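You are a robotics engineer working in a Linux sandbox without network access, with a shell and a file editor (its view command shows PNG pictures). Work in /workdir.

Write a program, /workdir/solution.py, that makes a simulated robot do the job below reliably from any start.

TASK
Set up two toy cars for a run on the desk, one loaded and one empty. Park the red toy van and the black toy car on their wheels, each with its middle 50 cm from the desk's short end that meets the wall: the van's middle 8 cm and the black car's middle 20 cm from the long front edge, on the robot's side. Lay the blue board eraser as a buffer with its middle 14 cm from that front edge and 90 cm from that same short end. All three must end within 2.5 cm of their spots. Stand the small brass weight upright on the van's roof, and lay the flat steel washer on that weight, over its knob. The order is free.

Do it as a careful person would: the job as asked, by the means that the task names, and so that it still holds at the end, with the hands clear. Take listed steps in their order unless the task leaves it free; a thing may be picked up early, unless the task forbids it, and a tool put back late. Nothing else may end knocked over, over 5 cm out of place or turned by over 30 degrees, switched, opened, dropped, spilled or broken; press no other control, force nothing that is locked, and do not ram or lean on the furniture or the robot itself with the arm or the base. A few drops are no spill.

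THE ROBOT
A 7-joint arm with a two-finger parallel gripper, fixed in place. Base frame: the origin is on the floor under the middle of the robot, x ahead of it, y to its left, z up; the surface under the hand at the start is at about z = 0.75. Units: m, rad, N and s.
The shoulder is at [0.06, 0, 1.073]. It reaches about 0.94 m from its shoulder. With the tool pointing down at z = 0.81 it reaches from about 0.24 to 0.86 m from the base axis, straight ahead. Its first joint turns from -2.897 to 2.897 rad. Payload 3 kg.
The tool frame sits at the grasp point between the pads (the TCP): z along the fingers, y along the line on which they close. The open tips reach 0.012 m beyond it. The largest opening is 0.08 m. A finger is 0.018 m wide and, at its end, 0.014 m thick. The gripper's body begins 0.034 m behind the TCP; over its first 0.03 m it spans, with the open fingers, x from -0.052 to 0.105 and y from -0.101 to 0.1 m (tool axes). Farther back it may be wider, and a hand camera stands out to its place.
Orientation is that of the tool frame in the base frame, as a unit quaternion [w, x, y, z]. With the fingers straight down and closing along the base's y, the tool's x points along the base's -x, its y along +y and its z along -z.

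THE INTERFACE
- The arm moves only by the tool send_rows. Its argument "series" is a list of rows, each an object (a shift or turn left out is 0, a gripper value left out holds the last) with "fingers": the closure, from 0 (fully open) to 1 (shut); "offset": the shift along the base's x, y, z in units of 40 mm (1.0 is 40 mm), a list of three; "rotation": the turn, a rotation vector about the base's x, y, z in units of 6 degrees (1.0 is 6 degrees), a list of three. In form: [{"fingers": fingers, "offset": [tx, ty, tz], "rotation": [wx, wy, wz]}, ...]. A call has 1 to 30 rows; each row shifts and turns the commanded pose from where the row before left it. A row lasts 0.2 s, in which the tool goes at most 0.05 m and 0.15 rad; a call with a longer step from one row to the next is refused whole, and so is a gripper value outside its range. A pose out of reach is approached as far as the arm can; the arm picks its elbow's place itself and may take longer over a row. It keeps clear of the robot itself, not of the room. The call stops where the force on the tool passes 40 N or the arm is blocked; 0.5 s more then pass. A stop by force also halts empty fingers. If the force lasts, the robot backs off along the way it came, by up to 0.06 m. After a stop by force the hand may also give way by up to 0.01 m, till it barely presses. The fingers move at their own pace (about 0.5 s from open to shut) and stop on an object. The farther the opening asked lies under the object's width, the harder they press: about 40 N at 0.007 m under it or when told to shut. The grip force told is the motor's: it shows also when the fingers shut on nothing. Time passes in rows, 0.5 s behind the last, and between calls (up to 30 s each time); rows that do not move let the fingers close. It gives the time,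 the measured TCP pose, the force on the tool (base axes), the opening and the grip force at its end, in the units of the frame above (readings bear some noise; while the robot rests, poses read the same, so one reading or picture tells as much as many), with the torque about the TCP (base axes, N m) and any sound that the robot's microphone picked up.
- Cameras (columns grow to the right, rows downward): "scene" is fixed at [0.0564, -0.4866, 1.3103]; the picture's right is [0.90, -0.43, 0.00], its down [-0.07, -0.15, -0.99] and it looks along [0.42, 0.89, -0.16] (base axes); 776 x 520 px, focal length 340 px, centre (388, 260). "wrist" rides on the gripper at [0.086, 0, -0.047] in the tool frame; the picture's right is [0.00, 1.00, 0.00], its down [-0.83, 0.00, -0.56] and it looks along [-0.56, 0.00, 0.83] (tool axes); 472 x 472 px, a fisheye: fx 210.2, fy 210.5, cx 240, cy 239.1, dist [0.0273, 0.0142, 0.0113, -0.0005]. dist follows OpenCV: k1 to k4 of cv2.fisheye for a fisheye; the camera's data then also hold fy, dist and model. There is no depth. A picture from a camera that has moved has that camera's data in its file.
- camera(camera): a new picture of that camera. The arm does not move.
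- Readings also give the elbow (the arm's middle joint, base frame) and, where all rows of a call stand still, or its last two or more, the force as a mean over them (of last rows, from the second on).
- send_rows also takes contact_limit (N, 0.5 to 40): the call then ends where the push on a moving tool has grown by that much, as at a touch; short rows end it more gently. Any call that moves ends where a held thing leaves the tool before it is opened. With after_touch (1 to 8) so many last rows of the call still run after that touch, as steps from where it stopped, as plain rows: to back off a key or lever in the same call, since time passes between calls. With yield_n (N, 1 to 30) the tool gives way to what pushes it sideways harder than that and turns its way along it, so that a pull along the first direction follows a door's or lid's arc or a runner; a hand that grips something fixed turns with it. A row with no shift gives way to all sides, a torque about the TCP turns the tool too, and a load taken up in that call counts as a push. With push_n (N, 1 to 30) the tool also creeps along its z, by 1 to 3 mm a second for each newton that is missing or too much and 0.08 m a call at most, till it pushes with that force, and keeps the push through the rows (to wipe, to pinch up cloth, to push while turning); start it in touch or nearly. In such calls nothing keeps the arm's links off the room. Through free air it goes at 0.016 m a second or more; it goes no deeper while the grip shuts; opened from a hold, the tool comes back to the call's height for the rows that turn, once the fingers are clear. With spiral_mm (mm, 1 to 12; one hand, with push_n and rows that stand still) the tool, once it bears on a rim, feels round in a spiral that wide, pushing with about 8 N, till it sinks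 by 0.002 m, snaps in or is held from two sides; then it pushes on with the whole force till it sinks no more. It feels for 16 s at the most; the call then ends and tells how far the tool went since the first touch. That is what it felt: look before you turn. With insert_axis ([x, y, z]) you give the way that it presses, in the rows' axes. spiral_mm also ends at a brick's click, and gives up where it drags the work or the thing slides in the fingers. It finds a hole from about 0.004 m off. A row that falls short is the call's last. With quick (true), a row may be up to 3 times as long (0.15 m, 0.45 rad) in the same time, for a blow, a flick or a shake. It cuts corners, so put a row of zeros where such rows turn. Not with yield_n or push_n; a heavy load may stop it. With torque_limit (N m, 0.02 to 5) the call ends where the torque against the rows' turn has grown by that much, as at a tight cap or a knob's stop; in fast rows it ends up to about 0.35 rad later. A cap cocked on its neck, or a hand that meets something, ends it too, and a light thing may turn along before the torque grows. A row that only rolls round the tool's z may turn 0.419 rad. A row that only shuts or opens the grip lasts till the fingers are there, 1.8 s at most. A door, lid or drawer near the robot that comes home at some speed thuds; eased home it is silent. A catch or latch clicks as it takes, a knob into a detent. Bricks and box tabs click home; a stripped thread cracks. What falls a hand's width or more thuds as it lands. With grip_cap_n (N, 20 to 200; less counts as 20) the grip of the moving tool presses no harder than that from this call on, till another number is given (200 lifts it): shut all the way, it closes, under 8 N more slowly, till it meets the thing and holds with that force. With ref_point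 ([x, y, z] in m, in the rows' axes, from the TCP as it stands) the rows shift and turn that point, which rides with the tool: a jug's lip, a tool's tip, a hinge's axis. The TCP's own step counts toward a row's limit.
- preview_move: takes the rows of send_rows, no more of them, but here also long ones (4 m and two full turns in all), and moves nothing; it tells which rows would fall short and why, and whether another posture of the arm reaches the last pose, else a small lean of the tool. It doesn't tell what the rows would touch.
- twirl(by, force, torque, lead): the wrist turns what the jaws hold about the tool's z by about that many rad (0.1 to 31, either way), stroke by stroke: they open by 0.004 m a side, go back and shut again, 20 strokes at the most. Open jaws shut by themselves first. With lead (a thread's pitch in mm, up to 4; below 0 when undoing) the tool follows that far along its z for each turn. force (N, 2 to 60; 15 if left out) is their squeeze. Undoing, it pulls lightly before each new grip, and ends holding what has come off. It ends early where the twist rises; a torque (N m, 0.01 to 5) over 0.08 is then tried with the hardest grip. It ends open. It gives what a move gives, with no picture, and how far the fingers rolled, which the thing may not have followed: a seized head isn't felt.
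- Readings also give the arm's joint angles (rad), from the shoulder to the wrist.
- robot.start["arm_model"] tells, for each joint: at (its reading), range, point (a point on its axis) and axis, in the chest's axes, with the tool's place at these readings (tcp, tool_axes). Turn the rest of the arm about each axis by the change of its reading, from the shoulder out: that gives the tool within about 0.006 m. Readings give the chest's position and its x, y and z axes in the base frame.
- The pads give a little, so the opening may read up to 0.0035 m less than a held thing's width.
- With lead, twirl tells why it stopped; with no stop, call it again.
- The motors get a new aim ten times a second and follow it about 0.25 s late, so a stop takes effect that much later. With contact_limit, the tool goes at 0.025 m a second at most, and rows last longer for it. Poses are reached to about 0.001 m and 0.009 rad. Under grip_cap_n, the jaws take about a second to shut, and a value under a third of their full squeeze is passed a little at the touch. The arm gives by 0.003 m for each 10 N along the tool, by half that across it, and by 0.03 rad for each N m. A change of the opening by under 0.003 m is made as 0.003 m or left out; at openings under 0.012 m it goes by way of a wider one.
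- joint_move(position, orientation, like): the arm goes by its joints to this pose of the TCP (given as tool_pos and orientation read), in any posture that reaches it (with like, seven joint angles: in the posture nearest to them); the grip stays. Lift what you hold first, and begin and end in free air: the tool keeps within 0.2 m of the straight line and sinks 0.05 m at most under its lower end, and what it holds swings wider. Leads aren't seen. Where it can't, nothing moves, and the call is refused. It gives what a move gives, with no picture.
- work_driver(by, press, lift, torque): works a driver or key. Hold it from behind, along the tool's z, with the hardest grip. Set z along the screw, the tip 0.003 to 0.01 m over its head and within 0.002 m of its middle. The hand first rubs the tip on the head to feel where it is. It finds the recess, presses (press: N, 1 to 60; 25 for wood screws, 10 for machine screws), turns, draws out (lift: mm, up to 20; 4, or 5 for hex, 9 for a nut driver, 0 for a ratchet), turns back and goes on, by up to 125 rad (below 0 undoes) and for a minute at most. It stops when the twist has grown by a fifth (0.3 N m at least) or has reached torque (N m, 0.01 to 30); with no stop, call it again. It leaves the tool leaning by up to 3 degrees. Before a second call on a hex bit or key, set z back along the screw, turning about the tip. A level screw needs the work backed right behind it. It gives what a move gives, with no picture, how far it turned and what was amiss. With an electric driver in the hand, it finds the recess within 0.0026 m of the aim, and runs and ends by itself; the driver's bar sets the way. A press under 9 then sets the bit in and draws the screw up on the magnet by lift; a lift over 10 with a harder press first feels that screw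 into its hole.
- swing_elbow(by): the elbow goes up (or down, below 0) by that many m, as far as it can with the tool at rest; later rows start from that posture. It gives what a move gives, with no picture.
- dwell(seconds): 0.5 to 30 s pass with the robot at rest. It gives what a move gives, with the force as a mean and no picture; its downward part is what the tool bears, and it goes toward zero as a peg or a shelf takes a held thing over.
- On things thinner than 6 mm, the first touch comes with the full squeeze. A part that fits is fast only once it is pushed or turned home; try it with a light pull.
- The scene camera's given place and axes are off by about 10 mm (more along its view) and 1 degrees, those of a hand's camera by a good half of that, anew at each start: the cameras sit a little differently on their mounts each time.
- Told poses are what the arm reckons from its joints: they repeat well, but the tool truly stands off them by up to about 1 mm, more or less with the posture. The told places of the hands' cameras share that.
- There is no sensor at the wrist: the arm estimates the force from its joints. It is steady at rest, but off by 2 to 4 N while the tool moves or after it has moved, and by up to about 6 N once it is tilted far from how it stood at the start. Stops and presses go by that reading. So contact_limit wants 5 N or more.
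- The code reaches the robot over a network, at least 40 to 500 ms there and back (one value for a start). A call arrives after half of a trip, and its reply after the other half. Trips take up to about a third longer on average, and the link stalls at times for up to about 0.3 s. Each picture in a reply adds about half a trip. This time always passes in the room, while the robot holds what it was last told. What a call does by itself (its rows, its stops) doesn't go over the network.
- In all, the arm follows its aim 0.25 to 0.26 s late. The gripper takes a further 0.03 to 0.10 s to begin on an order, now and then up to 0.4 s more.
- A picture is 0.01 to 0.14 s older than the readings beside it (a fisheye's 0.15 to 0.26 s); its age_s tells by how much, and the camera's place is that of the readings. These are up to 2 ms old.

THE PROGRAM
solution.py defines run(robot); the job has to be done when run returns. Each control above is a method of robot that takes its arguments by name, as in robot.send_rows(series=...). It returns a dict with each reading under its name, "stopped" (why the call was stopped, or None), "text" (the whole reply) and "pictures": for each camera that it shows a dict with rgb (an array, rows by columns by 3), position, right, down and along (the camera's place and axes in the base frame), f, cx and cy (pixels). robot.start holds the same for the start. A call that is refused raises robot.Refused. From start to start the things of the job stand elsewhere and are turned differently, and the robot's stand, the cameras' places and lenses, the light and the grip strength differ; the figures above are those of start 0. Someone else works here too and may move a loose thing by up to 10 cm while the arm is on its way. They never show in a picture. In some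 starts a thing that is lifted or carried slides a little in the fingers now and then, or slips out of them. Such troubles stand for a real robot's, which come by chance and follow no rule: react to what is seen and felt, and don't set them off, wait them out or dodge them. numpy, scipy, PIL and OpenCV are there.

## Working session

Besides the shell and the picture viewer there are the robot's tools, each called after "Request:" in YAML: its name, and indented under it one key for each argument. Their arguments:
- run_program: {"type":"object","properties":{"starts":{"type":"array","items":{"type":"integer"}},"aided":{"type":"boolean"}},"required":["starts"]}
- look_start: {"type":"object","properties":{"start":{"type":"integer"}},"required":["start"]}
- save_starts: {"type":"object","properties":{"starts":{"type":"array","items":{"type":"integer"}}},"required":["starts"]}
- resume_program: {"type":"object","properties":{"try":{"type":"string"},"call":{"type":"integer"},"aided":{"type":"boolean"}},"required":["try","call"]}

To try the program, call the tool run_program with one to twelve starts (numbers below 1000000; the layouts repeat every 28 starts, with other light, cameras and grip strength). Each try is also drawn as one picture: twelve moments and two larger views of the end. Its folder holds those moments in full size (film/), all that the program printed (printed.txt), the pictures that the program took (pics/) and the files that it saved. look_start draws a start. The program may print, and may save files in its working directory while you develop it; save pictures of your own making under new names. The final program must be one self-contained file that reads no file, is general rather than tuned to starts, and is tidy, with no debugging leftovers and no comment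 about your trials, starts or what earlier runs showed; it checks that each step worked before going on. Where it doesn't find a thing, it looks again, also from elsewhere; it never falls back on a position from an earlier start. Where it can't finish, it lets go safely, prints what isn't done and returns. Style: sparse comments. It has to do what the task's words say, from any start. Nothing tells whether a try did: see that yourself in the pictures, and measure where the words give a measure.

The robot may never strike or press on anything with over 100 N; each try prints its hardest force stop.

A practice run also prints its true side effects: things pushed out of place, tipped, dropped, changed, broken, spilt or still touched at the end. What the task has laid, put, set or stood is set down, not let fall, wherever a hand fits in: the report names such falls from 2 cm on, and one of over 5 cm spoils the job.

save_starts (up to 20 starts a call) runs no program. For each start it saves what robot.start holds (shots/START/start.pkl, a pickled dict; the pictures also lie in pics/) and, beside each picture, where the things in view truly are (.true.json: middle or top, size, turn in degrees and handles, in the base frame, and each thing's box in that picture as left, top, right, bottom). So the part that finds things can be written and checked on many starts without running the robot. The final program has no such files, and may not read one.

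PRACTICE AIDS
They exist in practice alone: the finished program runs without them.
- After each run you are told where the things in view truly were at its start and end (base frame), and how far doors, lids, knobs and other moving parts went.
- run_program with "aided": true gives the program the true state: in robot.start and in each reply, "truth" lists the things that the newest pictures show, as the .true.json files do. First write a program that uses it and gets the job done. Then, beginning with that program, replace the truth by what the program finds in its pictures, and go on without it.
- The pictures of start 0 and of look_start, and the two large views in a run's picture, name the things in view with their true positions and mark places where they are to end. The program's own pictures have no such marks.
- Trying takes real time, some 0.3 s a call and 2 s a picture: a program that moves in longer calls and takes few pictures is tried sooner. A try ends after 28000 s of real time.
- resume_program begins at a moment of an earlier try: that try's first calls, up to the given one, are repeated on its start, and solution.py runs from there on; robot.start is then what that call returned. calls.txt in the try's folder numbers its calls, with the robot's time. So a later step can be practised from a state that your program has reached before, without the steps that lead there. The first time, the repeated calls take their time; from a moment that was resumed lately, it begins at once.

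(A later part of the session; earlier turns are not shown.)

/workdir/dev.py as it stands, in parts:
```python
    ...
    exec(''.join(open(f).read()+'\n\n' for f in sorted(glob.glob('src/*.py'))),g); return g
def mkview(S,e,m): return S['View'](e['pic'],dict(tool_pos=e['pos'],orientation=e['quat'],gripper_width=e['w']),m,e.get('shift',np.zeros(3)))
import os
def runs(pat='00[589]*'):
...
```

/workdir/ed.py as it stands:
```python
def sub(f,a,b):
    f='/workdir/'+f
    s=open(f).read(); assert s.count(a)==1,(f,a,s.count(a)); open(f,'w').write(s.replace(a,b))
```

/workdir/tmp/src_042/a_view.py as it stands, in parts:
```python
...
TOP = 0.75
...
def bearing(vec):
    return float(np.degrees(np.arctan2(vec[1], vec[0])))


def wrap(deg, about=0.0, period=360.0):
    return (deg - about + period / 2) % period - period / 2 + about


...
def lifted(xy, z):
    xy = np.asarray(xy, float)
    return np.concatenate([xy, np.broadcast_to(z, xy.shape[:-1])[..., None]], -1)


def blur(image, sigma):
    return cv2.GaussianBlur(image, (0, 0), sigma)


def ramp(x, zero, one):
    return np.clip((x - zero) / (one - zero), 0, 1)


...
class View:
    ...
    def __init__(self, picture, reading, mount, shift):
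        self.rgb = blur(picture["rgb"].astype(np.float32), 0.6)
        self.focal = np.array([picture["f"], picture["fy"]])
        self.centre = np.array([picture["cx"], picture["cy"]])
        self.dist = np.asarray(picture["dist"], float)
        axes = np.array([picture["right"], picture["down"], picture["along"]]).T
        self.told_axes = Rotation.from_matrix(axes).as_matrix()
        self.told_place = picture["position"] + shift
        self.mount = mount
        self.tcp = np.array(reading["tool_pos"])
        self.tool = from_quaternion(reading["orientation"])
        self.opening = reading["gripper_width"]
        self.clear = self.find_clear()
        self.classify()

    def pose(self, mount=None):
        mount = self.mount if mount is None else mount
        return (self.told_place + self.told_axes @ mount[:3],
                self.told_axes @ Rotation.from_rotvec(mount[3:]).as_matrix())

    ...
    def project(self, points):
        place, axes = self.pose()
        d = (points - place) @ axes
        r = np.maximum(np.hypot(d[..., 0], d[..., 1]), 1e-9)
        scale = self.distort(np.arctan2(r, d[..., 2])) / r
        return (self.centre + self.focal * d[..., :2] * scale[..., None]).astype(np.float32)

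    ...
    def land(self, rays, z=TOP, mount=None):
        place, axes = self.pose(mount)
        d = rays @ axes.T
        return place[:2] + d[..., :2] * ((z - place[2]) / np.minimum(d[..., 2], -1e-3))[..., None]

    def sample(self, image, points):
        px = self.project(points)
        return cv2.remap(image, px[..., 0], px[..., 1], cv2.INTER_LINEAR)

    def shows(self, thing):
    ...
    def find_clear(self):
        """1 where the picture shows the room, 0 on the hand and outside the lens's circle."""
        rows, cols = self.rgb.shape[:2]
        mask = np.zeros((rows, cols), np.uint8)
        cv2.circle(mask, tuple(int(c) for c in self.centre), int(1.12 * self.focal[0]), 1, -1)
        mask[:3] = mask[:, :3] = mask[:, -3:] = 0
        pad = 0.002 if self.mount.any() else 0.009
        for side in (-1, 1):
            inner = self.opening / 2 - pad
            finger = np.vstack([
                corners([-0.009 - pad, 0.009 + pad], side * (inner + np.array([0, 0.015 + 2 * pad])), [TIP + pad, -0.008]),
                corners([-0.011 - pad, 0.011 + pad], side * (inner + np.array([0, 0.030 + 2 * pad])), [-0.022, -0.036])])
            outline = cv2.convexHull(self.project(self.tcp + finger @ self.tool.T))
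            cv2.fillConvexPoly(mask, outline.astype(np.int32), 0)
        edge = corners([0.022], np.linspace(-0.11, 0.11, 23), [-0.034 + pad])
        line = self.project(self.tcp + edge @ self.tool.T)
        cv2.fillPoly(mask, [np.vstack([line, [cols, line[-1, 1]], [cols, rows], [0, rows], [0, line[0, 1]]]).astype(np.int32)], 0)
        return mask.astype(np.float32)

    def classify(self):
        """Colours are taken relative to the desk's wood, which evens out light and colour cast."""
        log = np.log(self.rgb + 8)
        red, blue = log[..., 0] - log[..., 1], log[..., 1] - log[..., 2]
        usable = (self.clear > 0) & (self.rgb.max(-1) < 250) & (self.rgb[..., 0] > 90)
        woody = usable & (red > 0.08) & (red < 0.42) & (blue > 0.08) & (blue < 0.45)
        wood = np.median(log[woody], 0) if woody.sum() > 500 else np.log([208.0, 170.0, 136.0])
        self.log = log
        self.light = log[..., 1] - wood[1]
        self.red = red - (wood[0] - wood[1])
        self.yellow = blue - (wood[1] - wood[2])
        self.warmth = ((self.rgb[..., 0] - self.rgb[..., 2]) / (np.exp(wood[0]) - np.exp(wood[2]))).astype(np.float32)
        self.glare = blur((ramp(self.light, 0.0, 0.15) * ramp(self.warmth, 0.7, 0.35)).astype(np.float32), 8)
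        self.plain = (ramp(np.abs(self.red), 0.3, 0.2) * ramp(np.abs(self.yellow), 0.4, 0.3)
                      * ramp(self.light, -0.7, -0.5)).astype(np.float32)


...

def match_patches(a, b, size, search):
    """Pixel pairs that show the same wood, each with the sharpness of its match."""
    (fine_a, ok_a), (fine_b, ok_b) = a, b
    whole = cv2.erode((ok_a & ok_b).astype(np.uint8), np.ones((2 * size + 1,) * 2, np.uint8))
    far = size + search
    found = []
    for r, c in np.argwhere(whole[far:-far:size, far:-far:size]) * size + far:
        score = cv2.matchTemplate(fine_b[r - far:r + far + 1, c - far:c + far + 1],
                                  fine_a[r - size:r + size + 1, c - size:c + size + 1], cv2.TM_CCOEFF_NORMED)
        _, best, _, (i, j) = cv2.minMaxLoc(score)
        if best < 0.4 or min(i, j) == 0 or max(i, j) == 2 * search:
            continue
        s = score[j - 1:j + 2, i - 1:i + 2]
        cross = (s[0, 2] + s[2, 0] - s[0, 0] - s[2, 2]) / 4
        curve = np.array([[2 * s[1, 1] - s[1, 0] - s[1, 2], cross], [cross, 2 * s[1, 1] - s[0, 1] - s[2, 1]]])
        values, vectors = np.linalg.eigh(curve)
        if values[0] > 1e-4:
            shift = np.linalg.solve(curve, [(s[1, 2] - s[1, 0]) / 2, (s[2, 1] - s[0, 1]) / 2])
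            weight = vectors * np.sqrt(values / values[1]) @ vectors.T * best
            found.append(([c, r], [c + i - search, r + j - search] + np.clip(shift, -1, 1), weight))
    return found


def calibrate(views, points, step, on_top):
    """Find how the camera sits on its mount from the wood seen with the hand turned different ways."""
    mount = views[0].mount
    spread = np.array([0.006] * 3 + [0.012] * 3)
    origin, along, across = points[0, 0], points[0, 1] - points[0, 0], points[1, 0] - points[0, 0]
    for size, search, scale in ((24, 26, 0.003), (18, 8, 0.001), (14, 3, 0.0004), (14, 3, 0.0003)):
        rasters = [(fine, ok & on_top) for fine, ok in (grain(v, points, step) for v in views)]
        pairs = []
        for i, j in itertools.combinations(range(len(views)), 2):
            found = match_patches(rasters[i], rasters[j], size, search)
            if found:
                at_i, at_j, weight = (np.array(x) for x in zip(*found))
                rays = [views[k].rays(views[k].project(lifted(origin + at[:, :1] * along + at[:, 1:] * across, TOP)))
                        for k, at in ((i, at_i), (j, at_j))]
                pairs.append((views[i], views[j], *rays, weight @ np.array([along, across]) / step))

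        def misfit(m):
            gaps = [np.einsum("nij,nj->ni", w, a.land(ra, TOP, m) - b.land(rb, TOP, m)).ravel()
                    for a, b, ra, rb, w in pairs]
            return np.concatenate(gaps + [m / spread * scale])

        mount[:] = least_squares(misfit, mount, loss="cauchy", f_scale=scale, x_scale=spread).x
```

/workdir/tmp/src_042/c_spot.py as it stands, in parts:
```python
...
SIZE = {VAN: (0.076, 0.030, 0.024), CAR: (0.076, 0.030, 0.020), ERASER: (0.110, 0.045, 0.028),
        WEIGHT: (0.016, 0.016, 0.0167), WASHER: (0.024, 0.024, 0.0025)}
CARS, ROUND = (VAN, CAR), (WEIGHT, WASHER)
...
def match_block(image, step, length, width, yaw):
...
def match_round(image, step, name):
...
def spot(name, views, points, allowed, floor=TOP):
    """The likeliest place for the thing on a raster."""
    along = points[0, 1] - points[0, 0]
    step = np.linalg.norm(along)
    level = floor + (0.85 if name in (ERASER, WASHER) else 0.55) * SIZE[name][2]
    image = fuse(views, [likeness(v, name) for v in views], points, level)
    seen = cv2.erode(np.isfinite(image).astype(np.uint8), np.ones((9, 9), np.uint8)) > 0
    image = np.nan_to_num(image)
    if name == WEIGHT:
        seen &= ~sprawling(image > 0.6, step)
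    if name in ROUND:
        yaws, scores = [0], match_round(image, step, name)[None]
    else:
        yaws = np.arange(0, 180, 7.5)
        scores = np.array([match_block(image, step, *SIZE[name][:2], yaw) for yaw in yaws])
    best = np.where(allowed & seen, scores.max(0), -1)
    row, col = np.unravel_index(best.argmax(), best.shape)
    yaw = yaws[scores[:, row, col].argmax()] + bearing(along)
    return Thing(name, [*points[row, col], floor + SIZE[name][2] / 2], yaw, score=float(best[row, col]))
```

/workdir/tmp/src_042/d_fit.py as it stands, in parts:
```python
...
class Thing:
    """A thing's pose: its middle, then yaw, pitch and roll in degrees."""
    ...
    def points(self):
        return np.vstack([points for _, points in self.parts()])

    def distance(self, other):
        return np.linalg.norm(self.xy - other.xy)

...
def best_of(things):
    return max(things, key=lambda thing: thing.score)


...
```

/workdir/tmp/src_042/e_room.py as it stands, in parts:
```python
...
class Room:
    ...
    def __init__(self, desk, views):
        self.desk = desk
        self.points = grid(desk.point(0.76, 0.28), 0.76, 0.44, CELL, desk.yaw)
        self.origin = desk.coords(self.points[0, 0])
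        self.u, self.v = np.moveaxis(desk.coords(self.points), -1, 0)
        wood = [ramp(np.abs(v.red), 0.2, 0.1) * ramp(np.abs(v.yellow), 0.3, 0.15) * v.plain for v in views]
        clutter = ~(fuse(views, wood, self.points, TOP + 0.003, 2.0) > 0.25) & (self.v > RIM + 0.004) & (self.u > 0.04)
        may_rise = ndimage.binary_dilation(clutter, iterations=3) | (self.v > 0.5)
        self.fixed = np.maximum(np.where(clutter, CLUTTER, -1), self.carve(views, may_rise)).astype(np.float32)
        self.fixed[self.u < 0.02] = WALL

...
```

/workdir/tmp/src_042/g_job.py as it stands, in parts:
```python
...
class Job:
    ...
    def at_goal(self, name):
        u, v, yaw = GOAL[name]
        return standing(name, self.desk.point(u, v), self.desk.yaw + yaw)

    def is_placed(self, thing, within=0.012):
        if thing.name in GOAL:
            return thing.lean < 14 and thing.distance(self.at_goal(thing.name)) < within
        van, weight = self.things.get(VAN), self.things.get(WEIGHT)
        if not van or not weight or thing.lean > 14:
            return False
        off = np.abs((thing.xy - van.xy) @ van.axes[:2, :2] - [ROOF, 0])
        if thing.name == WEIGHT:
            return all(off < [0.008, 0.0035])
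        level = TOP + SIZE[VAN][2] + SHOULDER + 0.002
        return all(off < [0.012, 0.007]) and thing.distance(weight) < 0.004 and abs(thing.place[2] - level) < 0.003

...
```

```bash
cd /workdir && python - <<'E'
from ed import sub
f='src/a_view.py'
sub(f,'''        self.rgb = blur(picture["rgb"].astype(np.float32), 0.6)
        self.focal''','''        self.shape = picture["rgb"].shape[:2]
        self.focal''')
sub(f,'''        self.classify()
''','''        self.classify(blur(picture["rgb"].astype(np.float32), 0.6))
''')
sub(f,'''        px = self.project(points)
        return cv2.remap(image, px[..., 0], px[..., 1], cv2.INTER_LINEAR)
''','''        """The image's values at a raster of points, taken in strips to save memory."""
        strips = np.array_split(points, 1 + points.size // 100000)
        return np.concatenate([cv2.remap(image, self.project(strip), None, cv2.INTER_LINEAR) for strip in strips])
''')
sub(f,'''        rows, cols = self.rgb.shape[:2]
''','''        rows, cols = self.shape
''')
s=open(f).read()
a=s.index('    def classify(self):'); b=s.index('def match_patches')
s=s[:a]+'''    def classify(self, rgb):
        """Colours are taken relative to the desk's wood, which evens out light and colour cast."""
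        log = np.log(rgb + 8)
        red, blue = log[..., 0] - log[..., 1], log[..., 1] - log[..., 2]
        usable = (self.clear > 0) & (rgb.max(-1) < 250) & (rgb[..., 0] > 90)
        woody = usable & (red > 0.08) & (red < 0.42) & (blue > 0.08) & (blue < 0.45)
        wood = np.median(log[woody], 0) if woody.sum() > 500 else np.log(np.float32([208, 170, 136]))
        self.light = log[..., 1] - wood[1]
        self.red = red - (wood[0] - wood[1])
        self.yellow = blue - (wood[1] - wood[2])
        self.warmth = (rgb[..., 0] - rgb[..., 2]) / (np.exp(wood[0]) - np.exp(wood[2]))
        self.glare = blur(ramp(self.light, 0.0, 0.15) * ramp(self.warmth, 0.7, 0.35), 8)

    def plain(self):
        """High where the colour is near the wood's."""
        return ramp(np.abs(self.red), 0.3, 0.2) * ramp(np.abs(self.yellow), 0.4, 0.3) * ramp(self.light, -0.7, -0.5)


def grain(view, points, step, on_top):
    """The fine pattern of the desk's top in a raster, and where it can be trusted."""
    layers = np.dstack([view.clear * view.plain(), view.light + (view.red - view.yellow) / 3])
    plain, grey = cv2.split(view.sample(layers, lifted(points, TOP)))
    place = view.pose()[0]
    ok = (plain > 0.9) & (np.linalg.norm(points - place[:2], axis=-1) < 1.3 * (place[2] - TOP))
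    ok = cv2.erode(ok.astype(np.uint8), np.ones((7, 7), np.uint8)) > 0
    fine = blur(grey, 0.0008 / step) - blur(grey, 0.0035 / step)
    return fine / np.sqrt(blur(fine * fine, 0.012 / step) + 1e-5), ok & on_top


'''+s[b:]
open(f,'w').write(s)
sub(f,'''    for size, search, scale in ((24, 26, 0.003), (18, 8, 0.001), (14, 3, 0.0004), (14, 3, 0.0003)):
        rasters = [(fine, ok & on_top) for fine, ok in (grain(v, points, step) for v in views)]
        pairs = []
''','''    for size, search, scale in ((24, 26, 0.003), (18, 8, 0.001), (14, 3, 0.0004), (14, 3, 0.0003)):
        rasters, pairs = [], []
        rasters += (grain(view, points, step, on_top) for view in views)
''')
sub('src/e_room.py','* v.plain for','* v.plain() for')
f='src/c_spot.py'
s=open(f).read()
a=s.index('    if name in ROUND:\n        yaws, scores')
s=s[:a]+'''    peaks = []
    for yaw in [0] if name in ROUND else np.arange(0, 180, 7.5):
        scores = match_round(image, step, name) if name in ROUND else match_block(image, step, *SIZE[name][:2], yaw)
        scores[~(allowed & seen)] = -1
        at = np.unravel_index(scores.argmax(), scores.shape)
        peaks.append(Thing(name, [*points[at], floor + SIZE[name][2] / 2], yaw + bearing(along), score=float(scores[at])))
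    return best_of(peaks)
'''
open(f,'w').write(s)
E
grep -n "\.rgb\|\.log\b\|\.plain" src/*.py; python tmp/m1.py 042_start40650
```

```text
src/a_view.py:137:        log = np.log(rgb + 8)
src/a_view.py:141:        wood = np.median(log[woody], 0) if woody.sum() > 500 else np.log(np.float32([208, 170, 136]))
src/a_view.py:155:    layers = np.dstack([view.clear * view.plain(), view.light + (view.red - view.yellow) / 3])
src/e_room.py:52:        wood = [ramp(np.abs(v.red), 0.2, 0.1) * ramp(np.abs(v.yellow), 0.3, 0.15) * v.plain() for v in views]
bare rss 12 anon 4 peak 12
imports rss 97 anon 48 peak 97
find_front_edge rss 123 anon 68 peak 123 0.3s
find_end rss 125 anon 71 peak 125 0.0s
find_end rss 130 anon 76 peak 130 0.0s
survey rss 187 anon 132 peak 187 0.2s
calibrate rss 213 anon 153 peak 261 13.3s
find_front_edge rss 213 anon 153 peak 213 3.4s
find_front_edge rss 213 anon 153 peak 213 0.6s
find_end rss 213 anon 153 peak 213 0.0s
__init__ rss 209 anon 149 peak 239 1.4s
spot rss 212 anon 152 peak 239 1.4s
spot rss 213 anon 152 peak 240 1.4s
spot rss 213 anon 152 peak 242 1.4s
spot rss 225 anon 165 peak 241 0.4s
spot rss 225 anon 165 peak 225 0.0s
spot rss 212 anon 151 peak 240 0.5s
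spot rss 220 anon 159 peak 220 0.1s
spot rss 220 anon 159 peak 220 0.0s
[ -1.67   3.82  -1.22   9.7  -11.65   1.48] [-0.16  0.73] -45.15
red van [529.56 110.69 762.  ] 44.84999999999701 0.49872297048568726
eraser [432.63 358.43 764.  ] 44.84999999999701 0.580827534198761
black car [790.32 316.48 760.  ] -22.65000000000299 0.578532874584198
brass weight [515.94 311.55 758.35] -45.15000000000299 0.7029759287834167
washer [501.6  232.39 751.25] -45.15000000000299 0.5339344143867493
rss 211 anon 151 peak 220
grasps rss 212 anon 151 peak 212 0.0s
route rss 212 anon 151 peak 212 0.2s
66 [   27.82    16.95    51.13 -2214.9      0.  ]
grasps rss 212 anon 151 peak 212 0.1s
route rss 212 anon 151 peak 212 0.2s
94 [   52.03    25.46    72.88 -3591.6      0.  ]
grasps rss 212 anon 151 peak 212 0.0s
route rss 212 anon 151 peak 212 0.1s
31 [  15.16    7.96   24.24 1390.35    0.  ]
```

```bash
cd /workdir && grep -c joint_move runs/042_*/calls.txt; python - <<'E'
from ed import sub
f='src/a_view.py'
s=open(f).read()
a=s.index('def calibrate(')
s=s[:a]+'''def shared_sights(views, points, step, on_top, size, search):
    """For each two pictures, their rays to the same spots of wood and how much each spot counts."""
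    origin, along, across = points[0, 0], points[0, 1] - points[0, 0], points[1, 0] - points[0, 0]
    rasters = [grain(view, points, step, on_top) for view in views]
    for i, j in itertools.combinations(range(len(views)), 2):
        found = match_patches(rasters[i], rasters[j], size, search)
        if found:
            at_i, at_j, weight = (np.array(x) for x in zip(*found))
            rays = [views[k].rays(views[k].project(lifted(origin + at[:, :1] * along + at[:, 1:] * across, TOP)))
                    for k, at in ((i, at_i), (j, at_j))]
            yield views[i], views[j], *rays, weight @ np.array([along, across]) / step


def calibrate(views, points, step, on_top):
    """Find how the camera sits on its mount from the wood seen with the hand turned different ways."""
    mount = views[0].mount
    spread = np.array([0.006] * 3 + [0.012] * 3)
    for size, search, scale in ((24, 26, 0.003), (18, 8, 0.001), (14, 3, 0.0004), (14, 3, 0.0003)):
        pairs = list(shared_sights(views, points, step, on_top, size, search))

        def misfit(m):
            gaps = [np.einsum("nij,nj->ni", w, a.land(ra, TOP, m) - b.land(rb, TOP, m)).ravel()
                    for a, b, ra, rb, w in pairs]
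            return np.concatenate(gaps + [m / spread * scale])

        mount[:] = least_squares(misfit, mount, loss="cauchy", f_scale=scale, x_scale=spread).x
'''
open(f,'w').write(s)
sub('src/g_job.py','''            return thing.lean < 14 and thing.distance(self.at_goal(thing.name)) < within
''','''            goal = self.at_goal(thing.name)
            return thing.lean < 14 and thing.distance(goal) < within and abs(wrap(thing.yaw - goal.yaw, period=180)) < 25
''')
sub('dev.py',"def mkview(S,e,m): return S['View'](e['pic'],dict(tool_pos=e['pos'],orientation=e['quat'],gripper_width=e['w']),m,e.get('shift',np.zeros(3)))",
"def mkview(S,e,m):\n    v=S['View'](e['pic'],dict(tool_pos=e['pos'],orientation=e['quat'],gripper_width=e['w']),m,e.get('shift',np.zeros(3))); v.rgb=e['pic']['rgb']; return v")
E
python tmp/m1.py 042_start40650 | grep -v "^spot\|^find"; awk 'length>130' src/*.py
python - <<'E'
import re,numpy as np
E
```

```text
runs/042_start40041/calls.txt:0
runs/042_start40099/calls.txt:0
runs/042_start40157/calls.txt:0
runs/042_start40215/calls.txt:0
runs/042_start40273/calls.txt:0
runs/042_start40360/calls.txt:0
runs/042_start40418/calls.txt:0
runs/042_start40505/calls.txt:0
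runs/042_start40563/calls.txt:0
runs/042_start40650/calls.txt:0
runs/042_start40708/calls.txt:0
runs/042_start40737/calls.txt:0
bare rss 12 anon 4 peak 12
imports rss 97 anon 48 peak 97
survey rss 186 anon 131 peak 186 0.2s
calibrate rss 215 anon 155 peak 263 12.5s
__init__ rss 239 anon 179 peak 239 1.3s
[ -1.67   3.82  -1.22   9.7  -11.65   1.48] [-0.16  0.73] -45.15
red van [529.56 110.69 762.  ] 44.84999999999701 0.49872297048568726
eraser [432.63 358.43 764.  ] 44.84999999999701 0.580827534198761
black car [790.32 316.48 760.  ] -22.65000000000299 0.578532874584198
brass weight [515.94 311.55 758.35] -45.15000000000299 0.7029759287834167
washer [501.6  232.39 751.25] -45.15000000000299 0.5339344143867493
rss 212 anon 152 peak 221
grasps rss 212 anon 152 peak 212 0.0s
route rss 213 anon 152 peak 213 0.1s
66 [   27.82    16.95    51.13 -2214.9      0.  ]
grasps rss 213 anon 152 peak 213 0.0s
route rss 213 anon 152 peak 213 0.1s
94 [   52.03    25.46    72.88 -3591.6      0.  ]
grasps rss 213 anon 152 peak 213 0.0s
route rss 213 anon 152 peak 213 0.1s
31 [  15.16    7.96   24.24 1390.35    0.  ]
```

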